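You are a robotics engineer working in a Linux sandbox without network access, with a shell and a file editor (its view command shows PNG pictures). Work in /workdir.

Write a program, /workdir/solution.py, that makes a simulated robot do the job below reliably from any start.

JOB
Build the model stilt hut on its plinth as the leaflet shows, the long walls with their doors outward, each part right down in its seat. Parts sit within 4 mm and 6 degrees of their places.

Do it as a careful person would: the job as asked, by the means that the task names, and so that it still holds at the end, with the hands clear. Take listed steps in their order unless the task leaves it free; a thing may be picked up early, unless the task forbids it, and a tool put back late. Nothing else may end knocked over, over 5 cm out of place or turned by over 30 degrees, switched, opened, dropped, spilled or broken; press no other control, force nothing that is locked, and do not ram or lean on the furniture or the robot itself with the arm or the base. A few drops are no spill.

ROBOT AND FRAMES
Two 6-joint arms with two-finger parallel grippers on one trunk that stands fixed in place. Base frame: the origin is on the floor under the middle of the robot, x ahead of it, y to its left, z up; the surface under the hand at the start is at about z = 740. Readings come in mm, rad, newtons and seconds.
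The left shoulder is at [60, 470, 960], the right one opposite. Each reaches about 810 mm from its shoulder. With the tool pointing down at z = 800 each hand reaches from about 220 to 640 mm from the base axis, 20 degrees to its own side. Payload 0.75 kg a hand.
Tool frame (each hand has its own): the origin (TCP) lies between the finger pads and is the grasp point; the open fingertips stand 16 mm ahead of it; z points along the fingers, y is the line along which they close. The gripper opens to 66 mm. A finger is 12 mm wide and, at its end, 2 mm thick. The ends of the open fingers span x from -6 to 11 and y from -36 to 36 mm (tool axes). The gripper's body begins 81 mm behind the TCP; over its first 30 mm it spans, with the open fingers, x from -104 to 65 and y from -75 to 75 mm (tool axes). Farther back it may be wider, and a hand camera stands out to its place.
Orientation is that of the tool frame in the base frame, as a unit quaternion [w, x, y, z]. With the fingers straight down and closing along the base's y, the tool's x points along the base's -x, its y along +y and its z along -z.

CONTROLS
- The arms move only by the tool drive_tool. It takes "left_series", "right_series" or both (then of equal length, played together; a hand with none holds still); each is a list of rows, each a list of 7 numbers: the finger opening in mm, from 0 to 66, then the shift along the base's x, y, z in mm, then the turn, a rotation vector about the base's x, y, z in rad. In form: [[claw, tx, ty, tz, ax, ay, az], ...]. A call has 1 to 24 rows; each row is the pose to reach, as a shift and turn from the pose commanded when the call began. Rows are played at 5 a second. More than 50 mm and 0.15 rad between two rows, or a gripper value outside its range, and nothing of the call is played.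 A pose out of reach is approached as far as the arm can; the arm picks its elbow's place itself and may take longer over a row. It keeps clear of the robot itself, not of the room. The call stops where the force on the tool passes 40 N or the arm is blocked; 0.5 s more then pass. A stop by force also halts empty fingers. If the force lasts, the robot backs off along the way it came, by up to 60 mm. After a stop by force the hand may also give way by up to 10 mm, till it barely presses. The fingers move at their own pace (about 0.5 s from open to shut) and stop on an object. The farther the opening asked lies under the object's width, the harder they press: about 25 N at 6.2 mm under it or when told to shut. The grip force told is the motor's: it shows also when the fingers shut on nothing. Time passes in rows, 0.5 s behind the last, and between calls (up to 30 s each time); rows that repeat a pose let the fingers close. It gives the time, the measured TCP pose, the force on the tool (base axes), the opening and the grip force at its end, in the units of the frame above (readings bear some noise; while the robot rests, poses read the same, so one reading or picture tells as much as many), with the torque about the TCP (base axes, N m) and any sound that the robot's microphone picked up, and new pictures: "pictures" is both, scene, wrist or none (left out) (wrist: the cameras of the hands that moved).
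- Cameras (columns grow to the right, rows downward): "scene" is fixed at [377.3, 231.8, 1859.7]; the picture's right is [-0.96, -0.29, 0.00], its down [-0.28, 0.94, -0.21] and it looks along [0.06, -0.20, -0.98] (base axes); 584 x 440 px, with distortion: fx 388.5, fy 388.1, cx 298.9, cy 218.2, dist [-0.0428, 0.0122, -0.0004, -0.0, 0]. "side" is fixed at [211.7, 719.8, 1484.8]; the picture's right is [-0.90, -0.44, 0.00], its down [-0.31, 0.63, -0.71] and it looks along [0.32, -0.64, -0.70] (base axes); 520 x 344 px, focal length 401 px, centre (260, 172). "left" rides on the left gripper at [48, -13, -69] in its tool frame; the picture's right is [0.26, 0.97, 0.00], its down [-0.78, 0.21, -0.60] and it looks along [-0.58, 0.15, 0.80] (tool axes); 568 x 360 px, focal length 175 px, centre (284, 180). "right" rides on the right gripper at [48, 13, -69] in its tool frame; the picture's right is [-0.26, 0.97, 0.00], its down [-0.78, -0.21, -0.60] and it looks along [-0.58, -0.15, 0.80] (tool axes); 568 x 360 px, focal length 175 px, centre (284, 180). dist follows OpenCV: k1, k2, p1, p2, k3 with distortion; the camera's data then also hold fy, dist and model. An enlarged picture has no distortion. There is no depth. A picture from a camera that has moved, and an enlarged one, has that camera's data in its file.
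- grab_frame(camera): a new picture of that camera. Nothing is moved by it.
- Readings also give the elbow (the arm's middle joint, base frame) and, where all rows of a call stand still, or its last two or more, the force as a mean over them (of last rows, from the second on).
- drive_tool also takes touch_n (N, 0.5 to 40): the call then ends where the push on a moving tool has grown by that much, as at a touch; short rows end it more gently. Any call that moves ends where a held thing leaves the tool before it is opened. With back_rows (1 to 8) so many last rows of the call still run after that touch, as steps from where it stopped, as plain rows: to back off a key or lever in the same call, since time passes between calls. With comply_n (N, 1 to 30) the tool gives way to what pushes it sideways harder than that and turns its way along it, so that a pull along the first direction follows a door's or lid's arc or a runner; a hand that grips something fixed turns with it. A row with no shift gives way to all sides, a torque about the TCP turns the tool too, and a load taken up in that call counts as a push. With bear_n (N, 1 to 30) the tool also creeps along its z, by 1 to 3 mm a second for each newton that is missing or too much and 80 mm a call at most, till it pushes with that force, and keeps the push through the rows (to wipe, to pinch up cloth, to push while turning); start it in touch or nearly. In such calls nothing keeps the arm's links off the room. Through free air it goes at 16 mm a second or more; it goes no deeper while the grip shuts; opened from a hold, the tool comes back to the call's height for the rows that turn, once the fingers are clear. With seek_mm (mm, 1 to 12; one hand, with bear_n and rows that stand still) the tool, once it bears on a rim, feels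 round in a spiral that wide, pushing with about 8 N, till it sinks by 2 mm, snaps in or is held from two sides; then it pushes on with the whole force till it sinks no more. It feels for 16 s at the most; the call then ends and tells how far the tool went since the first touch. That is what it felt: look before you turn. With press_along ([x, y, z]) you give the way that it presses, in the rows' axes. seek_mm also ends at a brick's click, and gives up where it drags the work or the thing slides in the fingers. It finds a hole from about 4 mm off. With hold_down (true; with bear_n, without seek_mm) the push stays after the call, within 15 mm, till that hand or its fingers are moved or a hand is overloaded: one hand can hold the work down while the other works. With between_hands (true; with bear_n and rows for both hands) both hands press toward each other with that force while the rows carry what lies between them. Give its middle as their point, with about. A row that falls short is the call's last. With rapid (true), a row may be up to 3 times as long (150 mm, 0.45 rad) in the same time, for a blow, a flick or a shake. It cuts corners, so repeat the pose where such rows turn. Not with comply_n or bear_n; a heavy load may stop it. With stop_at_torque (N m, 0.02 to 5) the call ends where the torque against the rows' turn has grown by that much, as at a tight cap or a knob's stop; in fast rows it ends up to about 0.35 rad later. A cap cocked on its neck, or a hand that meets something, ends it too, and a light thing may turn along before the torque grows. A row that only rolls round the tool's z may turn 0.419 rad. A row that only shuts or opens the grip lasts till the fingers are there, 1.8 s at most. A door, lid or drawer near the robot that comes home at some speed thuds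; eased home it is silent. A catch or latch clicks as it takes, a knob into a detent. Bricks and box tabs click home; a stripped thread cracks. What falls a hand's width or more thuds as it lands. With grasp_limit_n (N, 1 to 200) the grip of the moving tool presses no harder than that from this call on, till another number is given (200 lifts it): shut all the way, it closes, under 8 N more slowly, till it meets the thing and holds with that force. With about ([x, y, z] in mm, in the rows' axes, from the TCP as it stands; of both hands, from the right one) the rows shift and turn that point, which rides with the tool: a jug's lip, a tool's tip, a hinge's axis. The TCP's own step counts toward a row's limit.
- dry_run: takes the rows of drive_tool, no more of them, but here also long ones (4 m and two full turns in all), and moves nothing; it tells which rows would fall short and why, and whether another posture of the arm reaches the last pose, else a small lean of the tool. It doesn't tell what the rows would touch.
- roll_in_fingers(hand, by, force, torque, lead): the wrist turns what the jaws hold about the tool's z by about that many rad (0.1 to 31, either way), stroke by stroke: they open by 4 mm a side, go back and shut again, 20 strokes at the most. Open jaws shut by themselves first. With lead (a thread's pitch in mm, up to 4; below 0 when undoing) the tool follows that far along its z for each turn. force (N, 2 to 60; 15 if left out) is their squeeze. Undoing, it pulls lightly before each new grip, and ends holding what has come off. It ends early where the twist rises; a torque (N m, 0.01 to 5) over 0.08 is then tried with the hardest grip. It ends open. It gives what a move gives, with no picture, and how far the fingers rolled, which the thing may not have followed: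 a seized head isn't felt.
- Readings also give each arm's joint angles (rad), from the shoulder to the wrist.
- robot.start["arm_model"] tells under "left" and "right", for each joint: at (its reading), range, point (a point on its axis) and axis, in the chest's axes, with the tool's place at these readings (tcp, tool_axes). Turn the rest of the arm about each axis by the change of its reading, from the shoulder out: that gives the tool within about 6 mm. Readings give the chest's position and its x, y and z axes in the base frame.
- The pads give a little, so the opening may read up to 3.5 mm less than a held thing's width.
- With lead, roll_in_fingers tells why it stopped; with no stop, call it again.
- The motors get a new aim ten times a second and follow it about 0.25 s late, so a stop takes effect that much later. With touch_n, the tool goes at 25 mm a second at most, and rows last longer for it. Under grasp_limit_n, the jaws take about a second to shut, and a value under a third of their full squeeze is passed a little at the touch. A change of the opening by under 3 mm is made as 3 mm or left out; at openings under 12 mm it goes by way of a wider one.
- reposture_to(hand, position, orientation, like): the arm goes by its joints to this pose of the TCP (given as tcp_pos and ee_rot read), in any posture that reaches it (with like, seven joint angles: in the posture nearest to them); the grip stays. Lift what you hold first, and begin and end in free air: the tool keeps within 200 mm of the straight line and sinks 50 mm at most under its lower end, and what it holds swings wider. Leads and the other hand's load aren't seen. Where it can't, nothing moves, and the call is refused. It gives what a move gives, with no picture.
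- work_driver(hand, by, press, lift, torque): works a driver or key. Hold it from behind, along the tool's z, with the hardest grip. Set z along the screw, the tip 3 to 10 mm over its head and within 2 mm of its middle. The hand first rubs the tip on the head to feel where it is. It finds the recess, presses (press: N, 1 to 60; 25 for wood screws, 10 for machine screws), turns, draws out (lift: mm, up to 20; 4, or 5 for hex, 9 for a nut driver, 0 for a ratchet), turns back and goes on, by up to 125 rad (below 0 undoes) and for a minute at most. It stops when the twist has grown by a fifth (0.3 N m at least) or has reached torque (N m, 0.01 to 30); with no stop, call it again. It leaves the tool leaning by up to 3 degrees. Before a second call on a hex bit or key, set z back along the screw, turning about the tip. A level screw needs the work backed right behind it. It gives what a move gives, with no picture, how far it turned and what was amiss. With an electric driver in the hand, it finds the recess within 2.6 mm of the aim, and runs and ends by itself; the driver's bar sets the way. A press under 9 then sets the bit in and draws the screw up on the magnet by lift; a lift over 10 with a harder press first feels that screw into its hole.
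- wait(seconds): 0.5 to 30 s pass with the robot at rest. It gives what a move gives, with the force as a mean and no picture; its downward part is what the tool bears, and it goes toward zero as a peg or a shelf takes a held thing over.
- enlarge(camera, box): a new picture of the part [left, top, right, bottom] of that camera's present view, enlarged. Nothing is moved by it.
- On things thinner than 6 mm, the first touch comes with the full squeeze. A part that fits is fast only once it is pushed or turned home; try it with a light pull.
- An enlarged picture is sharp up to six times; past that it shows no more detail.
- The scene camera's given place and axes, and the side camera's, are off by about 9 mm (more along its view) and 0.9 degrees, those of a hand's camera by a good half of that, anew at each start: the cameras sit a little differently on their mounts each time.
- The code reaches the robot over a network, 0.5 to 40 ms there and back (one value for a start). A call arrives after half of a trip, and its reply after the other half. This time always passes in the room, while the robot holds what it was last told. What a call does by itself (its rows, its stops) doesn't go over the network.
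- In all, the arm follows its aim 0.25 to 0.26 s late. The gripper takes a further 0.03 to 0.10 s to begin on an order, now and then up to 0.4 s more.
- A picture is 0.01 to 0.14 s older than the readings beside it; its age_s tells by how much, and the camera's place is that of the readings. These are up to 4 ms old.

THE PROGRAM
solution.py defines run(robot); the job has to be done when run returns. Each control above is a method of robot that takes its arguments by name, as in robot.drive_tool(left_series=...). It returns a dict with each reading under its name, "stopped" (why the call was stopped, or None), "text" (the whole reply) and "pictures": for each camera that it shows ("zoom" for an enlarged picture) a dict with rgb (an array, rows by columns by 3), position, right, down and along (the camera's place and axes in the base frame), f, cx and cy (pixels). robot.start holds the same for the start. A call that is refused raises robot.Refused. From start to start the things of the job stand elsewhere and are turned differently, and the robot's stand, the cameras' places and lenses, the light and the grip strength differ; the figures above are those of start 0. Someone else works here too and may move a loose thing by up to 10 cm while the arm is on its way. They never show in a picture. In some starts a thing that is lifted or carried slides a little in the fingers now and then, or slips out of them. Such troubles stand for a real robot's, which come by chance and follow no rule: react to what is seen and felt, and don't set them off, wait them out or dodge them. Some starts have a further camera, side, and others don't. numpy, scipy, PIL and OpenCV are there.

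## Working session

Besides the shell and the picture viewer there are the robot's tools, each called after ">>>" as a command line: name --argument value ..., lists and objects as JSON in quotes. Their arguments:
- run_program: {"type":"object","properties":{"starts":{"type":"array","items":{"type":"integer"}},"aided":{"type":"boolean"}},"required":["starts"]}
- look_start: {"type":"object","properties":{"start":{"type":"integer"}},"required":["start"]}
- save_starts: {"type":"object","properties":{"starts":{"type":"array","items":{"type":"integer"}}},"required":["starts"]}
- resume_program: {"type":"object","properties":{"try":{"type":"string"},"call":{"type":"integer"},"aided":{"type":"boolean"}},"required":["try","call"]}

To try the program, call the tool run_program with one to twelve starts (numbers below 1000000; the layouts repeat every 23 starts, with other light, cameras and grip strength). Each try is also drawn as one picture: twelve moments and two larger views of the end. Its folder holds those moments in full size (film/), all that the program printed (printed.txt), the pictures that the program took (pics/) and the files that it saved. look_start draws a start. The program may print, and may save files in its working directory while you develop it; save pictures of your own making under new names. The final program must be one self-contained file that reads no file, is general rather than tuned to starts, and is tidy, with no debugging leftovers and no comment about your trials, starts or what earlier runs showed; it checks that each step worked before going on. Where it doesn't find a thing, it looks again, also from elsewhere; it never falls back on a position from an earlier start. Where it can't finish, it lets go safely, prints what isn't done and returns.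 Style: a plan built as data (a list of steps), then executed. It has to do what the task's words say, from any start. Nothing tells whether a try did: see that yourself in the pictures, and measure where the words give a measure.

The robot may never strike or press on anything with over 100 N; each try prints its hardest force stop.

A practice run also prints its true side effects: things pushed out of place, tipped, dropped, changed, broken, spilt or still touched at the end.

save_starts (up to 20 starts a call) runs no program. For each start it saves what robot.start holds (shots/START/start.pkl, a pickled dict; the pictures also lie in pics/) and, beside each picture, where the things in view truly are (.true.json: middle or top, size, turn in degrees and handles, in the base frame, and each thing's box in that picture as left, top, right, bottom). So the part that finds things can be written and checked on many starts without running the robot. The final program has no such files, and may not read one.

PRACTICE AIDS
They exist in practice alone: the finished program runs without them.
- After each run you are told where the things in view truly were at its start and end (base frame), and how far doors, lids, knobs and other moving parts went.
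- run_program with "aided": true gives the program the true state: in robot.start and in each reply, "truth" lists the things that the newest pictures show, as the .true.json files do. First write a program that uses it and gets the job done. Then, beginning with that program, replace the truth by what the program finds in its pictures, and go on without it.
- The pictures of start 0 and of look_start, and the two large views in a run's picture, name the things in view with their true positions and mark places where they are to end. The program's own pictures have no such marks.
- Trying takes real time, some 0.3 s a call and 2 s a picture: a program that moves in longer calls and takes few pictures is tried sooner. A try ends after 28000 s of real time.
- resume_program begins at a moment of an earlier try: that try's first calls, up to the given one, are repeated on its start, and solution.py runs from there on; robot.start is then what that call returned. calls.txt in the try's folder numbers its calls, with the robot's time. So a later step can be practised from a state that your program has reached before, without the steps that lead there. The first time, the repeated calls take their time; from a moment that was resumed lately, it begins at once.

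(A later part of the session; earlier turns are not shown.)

```bash
cd /workdir && cat dev/m10_choose.py
```

```text
from m9_hand import *
# ---------------------------------------------------------------- choosing how to carry a part

Carry = collections.namedtuple("Carry", "cost hand part grasp entry width place seat tilt", defaults=[None] * 7 + [np.eye(4)])
NO_CARRY = Carry(np.inf)
RELAY_COST, AWKWARD = 3.0, 8.0


def cheapest(carries):
    return min([NO_CARRY, *carries], key=lambda carry: carry.cost)


def carry_by(cost, hand, part, grasps, row, place, seat=None):
    return Carry(cost, hand, part, grasps.tools[row], grasps.entries[row], grasps.widths[row], place, seat)


@functools.cache
def upright_grasps(kind):
    return Grasps.of(kind, [STANDING]).suited(STANDING)


def grasps_between(kind, first, second):
    """The grasps that take a part as it lies at a first pose and put it down as at a second."""
    if max(lean_of(first), lean_of(second)) < 8 * DEG:
        return upright_grasps(kind)
    return Grasps.of(kind, [first, second], 0.5).suited(first, 0.5).suited(second, 0.2, kind == "flag" and second is STANDING)


def turn_about(angle, pivot, axis):
    return pose(pivot, rot(angle * axis)) @ pose(-pivot)


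def teeterings(kind, first):
    """Tilts about an edge of its base from which a part sinks back onto it, each with the grasps that get it there from a first pose."""
    shape = SHAPES[kind]
    for outward in np.array(SIDES + ENDS, float):
        pivot, axis = outward * (shape.corners[shape.corners[:, 2] < 0.1] @ outward).max(), np.cross(UP, outward)
        for angle in math.atan2((pivot - shape.centre) @ outward, shape.centre[2]) - np.array([10, 22, 38]) * DEG:
            tilt = turn_about(angle, pivot, axis)
            grasps = grasps_between(kind, first, STANDING @ tilt)
            for sunk in (turn_about(share * angle, pivot, axis) for share in (0.8, 0.6, 0.4)):
                grasps = grasps.some(clear_of_itself(kind, STANDING @ sunk, inverse(sunk) @ tilt @ grasps.tools, grasps.widths + 9))
            if angle > 15 * DEG and len(grasps):
                yield tilt, grasps


@functools.cache
def stopovers(kind):
    """The resting poses from which a part can be stood upright, with the carries that takes and the grasps for the first."""
    found, waiting = [(STANDING, 0, upright_grasps(kind))], dict(enumerate(RESTS[kind][1:]))
    for goal, carries, _ in found:
        for i, rest in list(waiting.items()):
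            grasps = grasps_between(kind, rest, goal)
            if len(grasps):
                found.append((waiting.pop(i), carries + 1, grasps.varied()))
    for rest in waiting.values():
        ways = [grasps for _, grasps in teeterings(kind, rest)]
        found += [(rest, 3, ways[0].joined(ways[1:]).varied())] if ways else []
    return found


@functools.cache
def seating_tools():
    """For each seat, the tool poses in the plinth's frame that the hut leaves room for at its turn, and their costs."""
    plinth = Body("plinth", SHAPES["plinth"], upright(500, 0, TABLE_Z))
    built, found = [plinth], []
    for stage in leaflet_stages():
        relief = Relief(built)
        for seat in stage:
            grasps, variants = upright_grasps(seat.kind), np.array(seat.variants[:1 if seat.kind == "stilt" else 2])
            tools = (variants[:, None] @ grasps.tools).reshape(-1, 4, 4)
            fingers = placed_fingers(plinth.world @ tools, np.tile(np.minimum(grasps.widths + 5, WIDEST), len(variants)))
            lift = np.maximum(relief.lift(fingers, 2, 1.0), relief.lift(placed(plinth.world @ tools, PALM_POINTS[1]), 8, 4))
            found.append((seat, tools[lift <= seat.spare], (np.tile(grasps.costs, len(variants)) + 0.5 * (lift > 0))[lift <= seat.spare]))
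        built += [Body(seat.kind, SHAPES[seat.kind], seat.place, plinth) for seat in stage]
    return found


def dragged(place, point, shift):
    """Where the plinth ends up when one of its points is dragged by a shift; it rubs on the table at its corners."""
    for _ in range(10):
        swing = np.cross(UP, place[:3, :3] @ point)
        turn = swing @ shift / 10 / (SHAPES["plinth"].radius ** 2 + swing @ swing)
        place = pose(place[:3, 3] + shift / 10 - turn * swing, rot_z(turn) @ place[:3, :3])
    return place


def in_place(origin, place, share):
    """Whether the plinth is within this share of how far it may be moved and turned."""
    gap = gap_between(origin, place)
    return norm(gap[:3]) < 50 * share and abs(gap[5]) < 30 * DEG * share


def pushing_tools(outward):
    """Tool poses in the plinth's frame with both fingertips at the middle of its side that faces this way."""
    aheads = [(-math.sin(tilt) * outward - math.cos(tilt) * UP, way * np.cross(UP, outward)) for tilt in TILTS[2:6] for way in BOTH]
    rotations = np.array([np.array([np.cross(closing, ahead), closing, ahead]).T for ahead, closing in aheads])
    return poses_of(outward * (SHAPES["plinth"].high + 4) + 0.5 * PLINTH_TOP * UP - rotations @ TIP, rotations)


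class Planner:
    def __init__(self, site, hands):
        self.site, self.hands, self.whim = site, hands, 0.0
        self.random = np.random.default_rng(0)

    def takes(self, part, rest, relief, askew, grasps=None):
        """For each hand that has any, the priced grasps that take a part from where it is and can put it down in a resting pose."""
        grasps = grasps or grasps_between(part.name, part.world, rest)
        if askew:
            grasps = grasps.joined([grasps.askew(part.world, s * lean * DEG, s * twist * DEG)
                                    for lean, twist in ((10, 0), (18, 0), (0, 14), (0, 26)) for s in BOTH])
        costs = {hand: rate_tools(hand, relief, part.world @ grasps.entries, grasps.widths + 9, 30, 1.5)[0] for hand in self.hands if len(grasps)}
        return {hand: grasps.priced(cost + self.whim * self.random.random(len(cost))) for hand, cost in costs.items() if np.isfinite(cost).any()}

    def seatings(self, hand, relief, seat, tools, widths, caution=1.0):
        """For each of some grasps: the cost of seating a part with it, the variant of the seat, and the height to let go at."""
        tools = (self.site.plinth.world @ np.array(seat.variants))[:, None] @ tools
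        rated = rate_tools(hand, relief, tools.reshape(-1, 4, 4), np.tile(widths + 5, len(tools)), seat.depth + 12, seat.spare, caution)
        costs, lifts = (a.reshape(len(tools), -1) for a in rated)
        variants = costs.argmin(0)
        return costs.min(0), variants, lifts[variants, np.arange(len(variants))]

    def finals(self, seat, relief):
        """For each hand that has any, the priced grasps with which it can fill a seat."""
        grasps = upright_grasps(seat.kind)
        finals = {hand: grasps.priced(self.seatings(hand, relief, seat, grasps.tools, grasps.widths)[0]) for hand in self.hands}
        return {hand: grasps.varied() for hand, grasps in finals.items() if len(grasps)}

    def free_places(self, part, rest, avoid=(), on_plinth=False):
        """Poses in which a part could rest on the table or on the plinth, well clear of all else."""
        base, low, high = ((shifted(self.site.plinth.world, PLINTH_TOP * UP), (-85, -80), (85, 80)) if on_plinth
                           else (self.site.table.world, (-280, -480), (120, 480)))
        x, y, yaw = self.random.uniform((*low, -math.pi), (*high, math.pi), (12000, 3)).T
        middle = apply(rest, part.shape.centre) * (1, 1, 0) + (0, 0, TABLE_Z)
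        places = base @ poses_of(np.c_[x, y, 0 * x], Rotation.from_rotvec(np.outer(yaw, UP)).as_matrix()) @ shifted(rest, -middle)
        relief = Relief([thing for thing in self.site.things if thing is not part] + list(avoid))
        points = np.vstack([part.shape.start[::3], 0.4 * part.shape.start[::8] + 0.6 * part.shape.middle])
        return places[relief.heights(placed(places, points), 12).max(1) < base[2, 3] + 1][:3000]

    def brink(self, part, places):
        """The cost of places near the table's edges, where a part that slips would fall to the floor."""
        table = self.site.table
        middles = placed(inverse(table.world) @ places, part.shape.centre[None])[:, 0, :2]
        return 2.5 * np.square(np.maximum(1 - (table.shape.high[:2] - abs(middles)).min(1) / 130, 0))

    def best_at(self, places, relief, options):
        """For each place, the cheapest of the hands' grasps there: its cost, hand and row. Without a relief only reach counts."""
        best = np.full((3, len(places)), np.inf)
        for hand, grasps in options.items():
            tools = places[:, None] @ grasps.tools
            costs = strain(hand, tools) + grasps.costs
            rows = np.nonzero(np.isfinite(costs) & (costs <= np.sort(costs, axis=1)[:, :6][:, -1:]))
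            if relief and len(rows[0]):
                costs[:] = np.inf
                costs[rows] = grasps.costs[rows[1]] + rate_tools(hand, relief, tools[rows], grasps.widths[rows[1]] + 9, 30)[0]
            better = costs.min(1) < best[0]
            best[:, better] = np.array([costs.min(1), np.full(len(places), self.hands.index(hand)), costs.argmin(1)])[:, better]
        return best

    def relay(self, part, places, relief, takes, later, gives):
        """The best carry that puts a part down where, in a later relief, a hand can take it with one of the grasps that it gives on with."""
        rough = self.best_at(places, None, takes)[0] + self.best_at(places, None, gives)[0] + self.brink(part, places)
        places = places[np.argsort(rough)[:min(150, np.isfinite(rough).sum())]]
        first, second = self.best_at(places, relief, takes), self.best_at(places, later, gives)
        costs = first[0] + second[0] + self.brink(part, places)
        if not np.isfinite(costs).any():
            return NO_CARRY
        i = costs.argmin()
        hand = self.hands[int(first[1, i])]
        return carry_by(costs[i], hand, part, takes[hand], int(first[2, i]), places[i])

    def relays(self, part, relief, finals, askew, limit=np.inf, avoid=()):
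        """The best carry under a limit of cost that begins to stand a part where a hand can take it with a final grasp."""
        best, last = NO_CARRY, min(grasps.costs.min() for grasps in finals.values())
        for rest, carries, onward in stopovers(part.name)[:1 if lean_of(part.world) < 8 * DEG else None]:
            gives, later = ({hand: onward for hand in self.hands}, last + 2 * RELAY_COST * carries) if carries else (finals, 0)
            takes = {hand: grasps.varied() for hand, grasps in self.takes(part, rest, relief, askew).items()}
            least = sum(min((grasps.costs.min() for grasps in side.values()), default=np.inf) for side in (takes, gives))
            if least + later + RELAY_COST < min(limit, best.cost):
                carry = self.relay(part, self.free_places(part, rest, avoid), relief, takes, relief, gives)
                best = cheapest([best, carry._replace(cost=carry.cost + later + RELAY_COST)])
        for tilt, grasps in teeterings(part.name, part.world) if lean_of(part.world) > 100 * DEG else ():
            takes = {hand: grasps.varied() for hand, grasps in self.takes(part, None, relief, False, grasps).items()}
            if takes:
                carry = self.relay(part, self.free_places(part, STANDING, avoid) @ tilt, relief, takes, relief, takes)
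                best = cheapest([best, carry._replace(cost=carry.cost + last + 3 * RELAY_COST + 5 * lean_of(tilt), tilt=tilt)])
        return best

    def toward(self, seat, parts):
        """The best next carry toward filling a seat with one of these parts."""
        best, reliefs = NO_CARRY, {part: self.hands[0].relief(part) for part in parts}
        for askew in (False, True):
            for part, relief in reliefs.items():
                for hand, grasps in self.takes(part, STANDING, relief, askew).items():
                    costs, variants, _ = self.seatings(hand, relief, seat, grasps.tools, grasps.widths)
                    row = (costs + grasps.costs).argmin()
                    best = cheapest([best, carry_by(costs[row] + grasps.costs[row], hand, part, grasps, row, seat.variants[variants[row]], seat)])
            for part, relief in reliefs.items() if best.cost > RELAY_COST + 1 else ():
                finals = self.finals(seat, relief)
                if finals:
                    best = cheapest([best, self.relays(part, relief, finals, askew, best.cost)])
            if best.cost < AWKWARD:
                break
        return best

    def aside(self, part, avoid=()):
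        """The best carry that takes a part off where it is."""
        finals = {hand: upright_grasps(part.name).varied() for hand in self.hands}
        avoid = [*avoid, Body(part.name, part.shape, part.world)]
        return self.relays(part, self.hands[0].relief(part), finals, True, avoid=avoid)

    def awkward_seats(self, seats):
        """Plays the building through on the map: the seats that would be hard to fill, with the parts and things there by then."""
        site, things, found = self.site, self.site.things, []
        site.things = list(things)
        for seat in seats:
            parts = [part for part in site.named(seat.kind) if part in things]
            carry = self.toward(seat, parts)
            if parts and carry.cost > AWKWARD:
                found.append((seat, parts, list(site.things), carry.cost))
            site.things = [thing for thing in site.things if thing is not (carry.part or next(iter(parts), None))]
            site.things.append(Body(seat.kind, SHAPES[seat.kind], seat.place, site.plinth))
        site.things = things
        return found

    def ready(self, seat, part, things):
        """The best carry that lays a part ready for a time when these things stand there, and the best one by way of the plinth."""
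        relief, later = self.hands[0].relief(part), Relief([thing for thing in things if thing is not part] + [PLATFORM])
        takes = {hand: grasps.varied() for hand, grasps in self.takes(part, STANDING, relief, True).items()}
        finals = self.finals(seat, later)
        onward = {hand: upright_grasps(part.name).varied() for hand in finals if hand not in takes}
        return (self.relay(part, self.free_places(part, STANDING), relief, takes, later, finals),
                self.relay(part, self.free_places(part, STANDING, on_plinth=True), relief, takes, relief, onward))

    def refuge(self, hand):
        """The best free place for what a hand holds."""
        part, relief, options = hand.held, hand.relief(), []
        for rest in RESTS[part.name]:
            places = self.free_places(part, rest)[:400]
            costs = rate_tools(hand, relief, places @ inverse(part.local), np.full(len(places), hand.width + 9), 45, 10.0)[0]
            costs += 3 * (rest is not STANDING) + self.brink(part, places) + np.linalg.norm(places[:, :2, 3] - part.middle[:2], axis=1) / 200
            options.append((costs.min(), places[costs.argmin()]))
        cost, place = min(options, key=lambda option: option[0])
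        if np.isinf(cost):
            raise Trouble(f"there is no place to put the {part.name} down")
        return place

    def pointings(self, point, backs, opening, rise):
        """Hands and tool poses, the best first, that have the fingertips at a point, or so far back from it."""
        tools = np.concatenate([pointing_at(point) @ pose((0, 0, -back)) for back in backs])
        relief, away = self.hands[0].relief(), np.repeat(backs, len(POINTINGS)) / 60
        costs = [rate_tools(hand, relief, tools, np.full(len(tools), opening), rise)[0] + away for hand in self.hands]
        costs = np.ravel(costs) + (0.5 + self.whim) * self.random.random(2 * len(tools))
        return [(self.hands[i // len(tools)], tools[i % len(tools)]) for i in np.argsort(costs)[:min(16, np.isfinite(costs).sum())]]

    def stroke(self, part):
        """The best stroke of the fingertips that pushes a part along to where there is room."""
        with_it, without, strokes = self.hands[0].relief(), self.hands[0].relief(part), []
        points, centre = apply(part.world, part.shape.start), apply(part.world, part.shape.centre)
        for heading, length in itertools.product(range(0, 360, 20), (35, 70)):
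            along, aside, _ = ((points - centre) @ rot_z(heading * DEG)).T
            way, met = rot_z(heading * DEG)[:, 0], abs(aside) < 10
            start, shift = centre + (along[met].min(initial=0) - 14) * way, (length + 14) * way
            start[2] = without.heights(np.linspace(start, start + shift, 30), 7).max() + 5
            if start[2] > points[met, 2].max(initial=0) - 4 or without.lift(points + np.linspace(8 * way, length * way, 8)[:, None], 0, 0).max() > 3:
                continue
            tools, openings = pointing_at(start), np.full(len(POINTINGS), 10.0)
            after = np.mean([(without.heights(points + length * way, margin) > TABLE_Z).mean() for margin in (0, 12, 28)])
            after = 10 * after + norm((centre + length * way - HANDOVER.middle)[:2]) / 50 + self.whim * self.random.random()
            after += 2 * self.brink(part, shifted(part.world, length * way)[None])[0]
            for hand in self.hands:
                costs = rate_tools(hand, with_it, tools, openings, 45)[0]
                for share in (0.5, 1.0) if np.isfinite(costs).any() else ():
                    costs += rate_tools(hand, without, pose(share * shift) @ tools, openings, 45)[0]
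                strokes.append(Carry(costs.min() + after, hand, part, inverse(part.world) @ tools[costs.argmin()], None, 10.0, shift))
        return cheapest(strokes)

    # ---- the plinth's place

    def detours(self, kind):
        """What each hand pays for having parts of a kind passed to it."""
        parts = [part for part in self.site.named(kind) if part.parent is not self.site.plinth]
        takers = {hand for part in parts for hand in self.takes(part, STANDING, self.hands[0].relief(part), False)}
        return {hand: (hand not in takers) * (RELAY_COST - 1 + SHAPES[kind].radius / 40) for hand in self.hands}

    def reach_cost(self, place, detours):
        """How awkward some seats are to fill with the plinth at a place, the worst ones counting most."""
        costs = [min((np.maximum(strain(hand, place @ tools), strain(hand, raised(place @ tools, seat.depth + 12))) + costs).min() + detour
                     for hand, detour in detours[seat.label].items()) for seat, tools, costs in seating_tools() if seat.label in detours]
        return float(np.linalg.norm(np.minimum(costs, 20), 3))

    def handles(self):
        """For each hand, the grasps by which it can drag the plinth at its pegs."""
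        plinth, grasps = self.site.plinth, upright_grasps("plinth")
        grasps, relief = grasps.priced((placed(grasps.tools, PAD_MIDDLE[None])[:, 0, 2] - PLINTH_TOP) / 15), self.hands[0].relief(plinth)
        return {hand: grasps.priced(rate_tools(hand, relief, plinth.world @ grasps.tools, grasps.widths + 9, 30)[0]) for hand in self.hands}

    def haul_by(self, handles, point, shift):
        """The best of the handles at a point of the plinth for dragging it by a shift."""
        plinth, hauls = self.site.plinth, []
        for hand, grasps in handles.items():
            there = np.linalg.norm((placed(grasps.tools, PAD_MIDDLE[None])[:, 0] - point)[:, :2], axis=1) < 12
            tools = pose(shift) @ plinth.world @ grasps.tools
            grasps = grasps.priced(np.where(there, np.maximum(strain(hand, tools), strain(hand, raised(tools, 30))), np.inf))
            if len(grasps):
                hauls.append(carry_by(grasps.costs.min(), hand, plinth, grasps, grasps.costs.argmin(), (point, shift)))
        return cheapest(hauls)

    def swept(self, point, shift):
        """Where the plinth passes, with some room round it, as a point of it is dragged by a shift."""
        return [Body("room", SWEPT, dragged(self.site.plinth.world, point, share * shift)) for share in (0.5, 1.0)]

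    def nearer(self, origin, seats):
        """The haul that best brings some seats within easy reach, if one is worth making and can be made good again."""
        plinth, site, by_kind = self.site.plinth, self.site, {kind: self.detours(kind) for kind in {seat.kind for seat in seats}}
        detours = {seat.label: by_kind[seat.kind] for seat in seats}
        best, handles = NO_CARRY._replace(cost=self.reach_cost(plinth.world, detours) - 0.6), self.handles()
        self.was = best.cost  # dev
        for length, peg, heading in itertools.product((21, 42, 64, 85, 105), BOAT_PEGS + STAIR_PEGS, range(120, 241, 10)):
            point, shift = np.r_[peg, PLINTH_TOP], rot_z(heading * DEG) @ (length, 0, 0)
            place, room = dragged(plinth.world, point, shift), self.swept(point, shift)[-1]
            cost = 4.0 * (not in_place(origin, place, 0.9)) + abs(gap_between(origin, place)[5])
            cost += 0.6 * sum(common_area(room, thing) > 0 for thing in site.named(*KIT))
            if (cost + 4 < best.cost and not any(common_area(room, thing) for thing in site.named("rack", "leaflet"))
                    and apply(inverse(site.table.world), room.corners)[:, 0].min() > SHAPES["table"].low[0] - 10):
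                haul = self.haul_by(handles, point, shift)
                cost += 0.15 * haul.cost + self.reach_cost(place, detours)
                if cost < best.cost and abs(gap_between(origin, place)[5]) < 20 * DEG:
                    best = haul._replace(cost=cost)
        return best if best.hand else NO_CARRY

    def homeward(self, origin):
        """The push on a side of the plinth that best takes it back toward where it stood."""
        plinth, pushes = self.site.plinth, []
        relief, back = self.hands[0].relief(plinth), gap_between(plinth.world, origin)[:3]
        for hand, outward in itertools.product(self.hands, np.array(SIDES + ENDS, float)):
            way, tools = plinth.world[:3, :3] @ -outward, pushing_tools(outward)
            length = back @ way - 20
            for thing in self.site.named("rack", "leaflet"):
                while length > 5 and common_area(thing, Body("room", SWEPT, shifted(plinth.world, length * way))):
                    length -= 4
            costs = rate_tools(hand, relief, plinth.world @ tools, np.full(len(tools), WIDEST), 45)[0]
            costs += strain(hand, pose(length * way) @ plinth.world @ tools) + norm(back - length * way) / 2
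            if length > 5:
                pushes.append(Carry(costs.min(), hand, plinth, tools[costs.argmin()], None, None, length * way))
        return cheapest(pushes)
```

```bash
cd /workdir && cat dev/m7_site.py
```

```text
from m6_arm import *
from tracing import note, show  # dev
# ---------------------------------------------------------------- what stands where


class Trouble(Exception):
    """Things aren't as they should be; the step has to begin again."""


def planar(body, shift, turn, rise=0.05, lean=0.05):
    """Covariance, in a body's own axes, of sliding and turning on a level surface."""
    axes = np.kron(np.eye(2), body.world[:3, :3])
    return axes.T @ spread(shift, turn, rise, lean) @ axes


def footprint(body):
    return cv2.convexHull(body.corners[:, :2].astype(np.float32))


def common_area(a, b):
    return cv2.intersectConvexConvex(footprint(a), footprint(b))[0]


class Site:
    """The table and the things on it, as the cameras show them."""

    def __init__(self, robot):
        self.robot, self.lenses = robot, robot.start["pictures"]
        self.scene = Frame(camera_pose(self.lenses["scene"]))
        self.table = Body("table", SHAPES["table"], upright(570, 0, TABLE_Z))
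        self.things, self.refuted, self.suspects = [], [], []

    def named(self, *kinds):
        return [thing for thing in self.things if thing.name in kinds]

    @property
    def plinth(self):
        return self.named("plinth")[0]

    def enlarge(self, camera, middle, zoom):
        size = np.array(self.lenses[camera]["rgb"].shape[1::-1])
        part = np.rint(size / zoom).astype(int)
        corner = np.clip(np.rint(middle - part / 2).astype(int), 0, size - part)
        return self.robot.enlarge(camera=camera, box=[*corner.tolist(), *(corner + part).tolist()])["pictures"]["zoom"]

    def panorama(self, camera, frame):
        """The tints of a sharp picture of as much of the table as a camera has in view."""
        whole = self.robot.grab_frame(camera=camera)["pictures"][camera]
        shot, distance = Shot(whole, frame), 1.1 * (frame.world[2, 3] - TABLE_Z)
        zoom = float(np.clip(distance / shot.f, 2, 3.5))
        area = [(x, y, 0) for x in range(-340, 341, 20) for y in range(-700, 701, 20)]
        wanted = shot.project(apply(self.table.world, area + [(x, y, 260) for x in (200, 280) for y in range(-300, 301, 20)]))
        pitch = 0.9 * shot.size / zoom
        wanted = wanted[shot.holds(wanted, 0.05 * shot.size * (frame is not self.scene))]
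        cells = np.unique((wanted - wanted.min(0)) // pitch, axis=0)
        tiles = [self.enlarge(camera, wanted.min(0) + (cell + 0.5) * pitch, zoom) for cell in cells]
        return Tints(Shot(stitch(whole, tiles), frame), distance)

    def ground(self):
        return Relief([thing for thing in self.things if thing.name != "leaflet"])

    def spots(self, pitch, anywhere):
        """Points all over the table before the leaflet; if anywhere, also on the things that stand there."""
        spots = apply(self.table.world, [(x, y, 0) for x in range(-296, 297, pitch) for y in range(-600, 601, pitch)])
        for leaflet in self.named("leaflet"):
            x, y, _ = apply(inverse(leaflet.world), spots).T
            spots = spots[(x < 0) | (abs(y) > leaflet.shape.high[1])]
        if not anywhere:
            return spots
        relief = self.ground()
        levels = [np.c_[spots[:, :2], relief.heights(spots, margin)] for margin in (0, 14)]
        return np.vstack([levels[0], levels[1][levels[1][:, 2] > levels[0][:, 2] + 8]])

    def rate(self, tints, body):
        """Fits a body to the picture and tells how well its edges and colours agree, up to 2."""
        others = [thing for thing in self.things if thing is not body] + [self.table]
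        doubt = planar(body, 4, 6, *(1, 7) * body.tumbled) if body.parent is None else spread(0.5, 0.1, 0.05, 2)
        fit = Fit([(tints.shot, [body])], {body: doubt}, others).search((3.0,), 300, 150).settle((6, 3))
        stamp = Stamp(tints.shot, body, others)
        return (fit.support(body)[0] + float(stamp.scores(tints, stamp.anchor[None])[0])) * min(1.0, 0.3 + stamp.in_view)

    def lacking(self, kind):
        return KIT.get(kind, 1) - len(self.named(kind))

    def find(self, tints, kind, anyhow=False, hidden_by=()):
        """Adds the missing things of a kind that the picture shows standing on the table or, if anyhow, resting in any way."""
        while self.lacking(kind):
            tints.cover(self.things + list(hidden_by), self.table)
            rests = RESTS[kind] if anyhow else [STANDING]
            spots = self.spots(8 if kind == "plinth" else 4, anyhow)
            places = likely_poses(tints, kind, rests, spots, 3 + 2 * len(rests) + 3 * self.lacking(kind))
            if kind == "flag":
                places += [place @ upright(0, 0, 0, turn * DEG) for place in places[:1] for turn in range(15, 360, 15) if place[2, 2] > 0.99]
            hopefuls = [Body(kind, SHAPES[kind], place) for place in places]
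            if anyhow:
                hopefuls += [Body(kind, SHAPES[kind], place, tumbled=True) for place in tumbled_poses(tints, kind, self.ground(), 14)]
            if not self.adopt(tints, kind, hopefuls, 0.85):
                return

    def find_in_rack(self, tints):
        for rack in self.named("rack") if self.lacking("stilt") else ():
            tints.cover([], self.table)
            self.adopt(tints, "stilt", [Body("stilt", SHAPES["stilt"], pose((46 * i, 0, RACK_FLOOR)), rack) for i in range(-2, 3)], 0.5)

    def adopt(self, tints, kind, hopefuls, least):
        """Takes the best rated of some bodies for real, as many as are missing; tells whether it took any."""
        rated = sorted(((self.rate(tints, body) - 0.12 * body.tumbled, body) for body in hopefuls), key=lambda item: -item[0])
        note(kind, [(round(float(r), 2), *b.middle.round().astype(int).tolist(), round(lean_of(b.world) / DEG), "rT"[b.tumbled]) for r, b in rated[:self.lacking(kind) + 2]])  # dev
        before = len(self.things)
        for rating, body in rated:
            if rating > max(least, 0.7 * rated[0][0]) and self.lacking(kind) and not self.clashes(body):
                self.things.append(body)
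                body.sure = rating > least + 0.45 and not body.tumbled
                body.rating = rating  # dev
        return len(self.things) > before

    def clashes(self, body):
        """Whether a body would be where another one is, or where a closer look has shown none."""
        bottom = body.corners[:, 2].min()
        rivals = [other for other in self.things if not body.rides_on(other) and other.corners[:, 2].max() > bottom + 12]
        overlaps = (common_area(body, other) / cv2.contourArea(footprint(body)) for other in rivals)
        return (max(overlaps, default=0) > (0.15 if bottom < TABLE_Z + 10 and not body.tumbled else 0.6)
                or any(other.name == body.name and abs(other.corners - body.corners).max() < 5 for other in self.refuted))

    def forget(self, body):
        self.things = [thing for thing in self.things if not thing.rides_on(body)]

    def reinstate(self):
        """Takes back the parts that a close look has shown but faintly, where no better ones have been found."""
        faint, self.refuted = [part for part in self.refuted if part.sure], []
        for part in sorted(faint, key=lambda part: -part.support):
            if self.lacking(part.name) and not self.clashes(part):
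                self.things.append(part)

    def follow_plinth(self, tints):
        """Finds the plinth again, with what stands on it, if it has been moved."""
        plinth, given = self.plinth, self.plinth.local
        tints.cover([], self.table)
        best = self.rate(tints, plinth), plinth.local
        for plinth.local in likely_poses(tints, "plinth", [STANDING], self.spots(8, False), 8) if best[0] < 1.4 else ():
            best = max(best, (self.rate(tints, plinth), plinth.local), key=lambda item: item[0])
        note("  plinth", best[0], gap_between(given, best[1]) * [1, 1, 1, 57, 57, 57])  # dev
        plinth.local = best[1] if norm(best[1][:3, 3] - given[:3, 3]) > 3 else given

    def check(self, tints):
        """Follows the things off the plinth, and forgets those that the picture doesn't bear out."""
        tints.cover([], self.table)
        for thing in [thing for thing in self.things if thing.name != "leaflet" and not thing.rides_on(self.plinth)]:
            given, corners = thing.local, thing.corners
            hidden = Stamp(tints.shot, thing, self.things).in_view < 0.5
            rating = self.rate(tints, thing) + 0.2 * (thing.parent is not None)
            if hidden or abs(thing.corners - corners).max() < 4:
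                thing.local = given
            if rating < 0.8 and not hidden:
                note("  gone", thing.name, thing.world[:3, 3], rating)  # dev
                self.forget(thing)
            elif rating < 1.1:
                thing.sure = False

    def complete(self, tints, hidden_by=()):
        """Looks for all that is missing."""
        self.find(tints, "rack", False, hidden_by)
        self.find_in_rack(tints)
        for kind in KIT:
            self.find(tints, kind, True, hidden_by)
        show("review", Fit([(tints.shot, self.things + [self.table])], {}).settle((3,)))  # dev

    @property
    def whole(self):
        return not any(map(self.lacking, KIT))

    def find_leaflet(self, shot):
        """Tries the stand all along the back of the table and keeps the place where its rim shows best."""
        leaflet = Body("leaflet", SHAPES["leaflet"], self.table.world @ upright(90, 0, 0))
        corners = leaflet.shape.solids[0].corners[[0, 3, 7, 4]]
        rim = np.concatenate([np.linspace(a, b, 40)[2:-2] for a, b in zip(corners, np.roll(corners, -1, 0))]).reshape(4, -1, 3)
        places = [self.table.world @ upright(x, y, 0, yaw * DEG)
                  for x in range(20, 170, 5) for y in range(-250, 251, 6) for yaw in range(-6, 7, 2)]
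        pixels = shot.project(np.einsum("nij,skj->nski", np.array(places), np.c_["-1", rim, np.ones((4, 36, 1))])[..., :3])
        across = unit(pixels[:, :, -1:] - pixels[:, :, :1])[..., ::-1] * (1, -1)
        slopes = [look_up(image, pixels.reshape(len(places), -1, 2)).reshape(-1, 4, 36, 3) for image in shot.slope(3.0)[:2]]
        change = np.linalg.norm(slopes[0] * across[..., :1] + slopes[1] * across[..., 1:], axis=-1)
        scores = np.sqrt((change / (change + 0.1)).mean(2) + 0.05).sum(1)
        results = []
        for i in np.argsort(-scores)[:12]:
            leaflet.local = places[i]
            fit = Fit([(shot, [leaflet])], {leaflet: planar(leaflet, 4, 1)}, self.things + [self.table]).settle((8, 4))
            results.append((fit.support(leaflet)[0] + scores[i], leaflet.local))
        note("leaflet", [(round(float(r), 2), *m[:2, 3].round().tolist()) for r, m in results[:5]])  # dev
        leaflet.local = max(results, key=lambda item: item[0])[1]
        self.things.append(leaflet)

    def level_camera(self, shot):
        """Corrects the scene camera's height and lean by the known sizes of the things, which all stand on the table."""
        things = [thing for thing in self.things if thing.name != "leaflet"]
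        free = {thing: planar(thing, 15, 2) for thing in things if thing.parent is None}
        free[self.scene] = planar(self.scene, 0.1, 0.01, 10, 0.7)
        Fit([(shot, things)], free, self.things + [self.table]).settle((6, 3, 3))

    def first_survey(self):
        tints = self.panorama("scene", self.scene)
        self.table.local = tints.table_pose()
        for kind in ("plinth", "rack"):
            self.find(tints, kind)
        if self.lacking("plinth"):
            raise Trouble("the plinth isn't to be seen")
        self.level_camera(tints.shot)
        self.table.local = tints.table_pose()
        self.find_leaflet(tints.shot)
        self.find_in_rack(tints)
        for kind in KIT:
            if kind != "stilt":
                self.find(tints, kind)
        self.level_camera(tints.shot)
        self.table.local = tints.table_pose()
        show("survey", Fit([(tints.shot, self.things + [self.table])], {}).settle((3,)))  # dev

    def hand_shot(self, arm, target=None, zoom=1.0):
        """A picture from a hand's camera, enlarged round a point if one is given."""
        if target is None:
            return Shot(self.robot.grab_frame(camera=arm.name)["pictures"][arm.name], arm.camera)
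        middle = Shot(self.lenses[arm.name], arm.camera).project(target)
        return Shot(self.enlarge(arm.name, middle, zoom), arm.camera)

    def sight_fingers(self, arm):
        """Finds how the camera sits on the hand from the outline of the fingers."""
        shot = self.hand_shot(arm, apply(arm.hand.world, (0, 0, 0)), 2.0)
        free = {arm.camera: arm.truth.doubt(None) + spread(0.3, 0.1)}
        fit = Fit([(shot, arm.fingers)], free, [self.table]).search((12.0, 6.0, 3.0)).settle((8, 4, 3))
        support = fit.support(*arm.fingers)[0]
        show("fingers", fit)  # dev
        if support > 0.6:
            arm.truth.learn(None, *fit.evidence(arm.camera, spread(0.15, 0.1)))
        arm.update()
        return support > 0.6

    def sight_room(self, arm):
        """Finds where a hand truly is from the things that its camera sees."""
        shot, best = self.hand_shot(arm), (0.0, None)
        things, doubt = [thing for thing in self.things if thing.name != "leaflet"], arm.truth.doubt(arm.q) + spread(1, 0.3)
        given, random = arm.camera.world, np.random.default_rng(1)
        for attempt in range(8):
            shot.frame = Frame(given @ nudge(random.multivariate_normal(np.zeros(6), doubt) * (attempt > 0)))
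            fit = Fit([(shot, things)], {shot.frame: doubt}, self.things + arm.fingers + [self.table])
            support, count = fit.search((8.0, 5.0, 3.0)).settle((10, 4, 3)).support(*things)
            if support > best[0] and count > 60:
                best = support, fit.evidence(shot.frame, spread(0.4, 0.08))
            if best[0] > 0.68:
                break
        show("room", fit)  # dev
        note("room", attempt, round(best[0], 2), best[1] and twist_between(given, best[1][0]) * [1, 1, 1, 57, 57, 57])  # dev
        if best[0] > 0.55:
            arm.truth.learn(arm.q, *best[1])
        arm.update()
        return best[0] > 0.55
```

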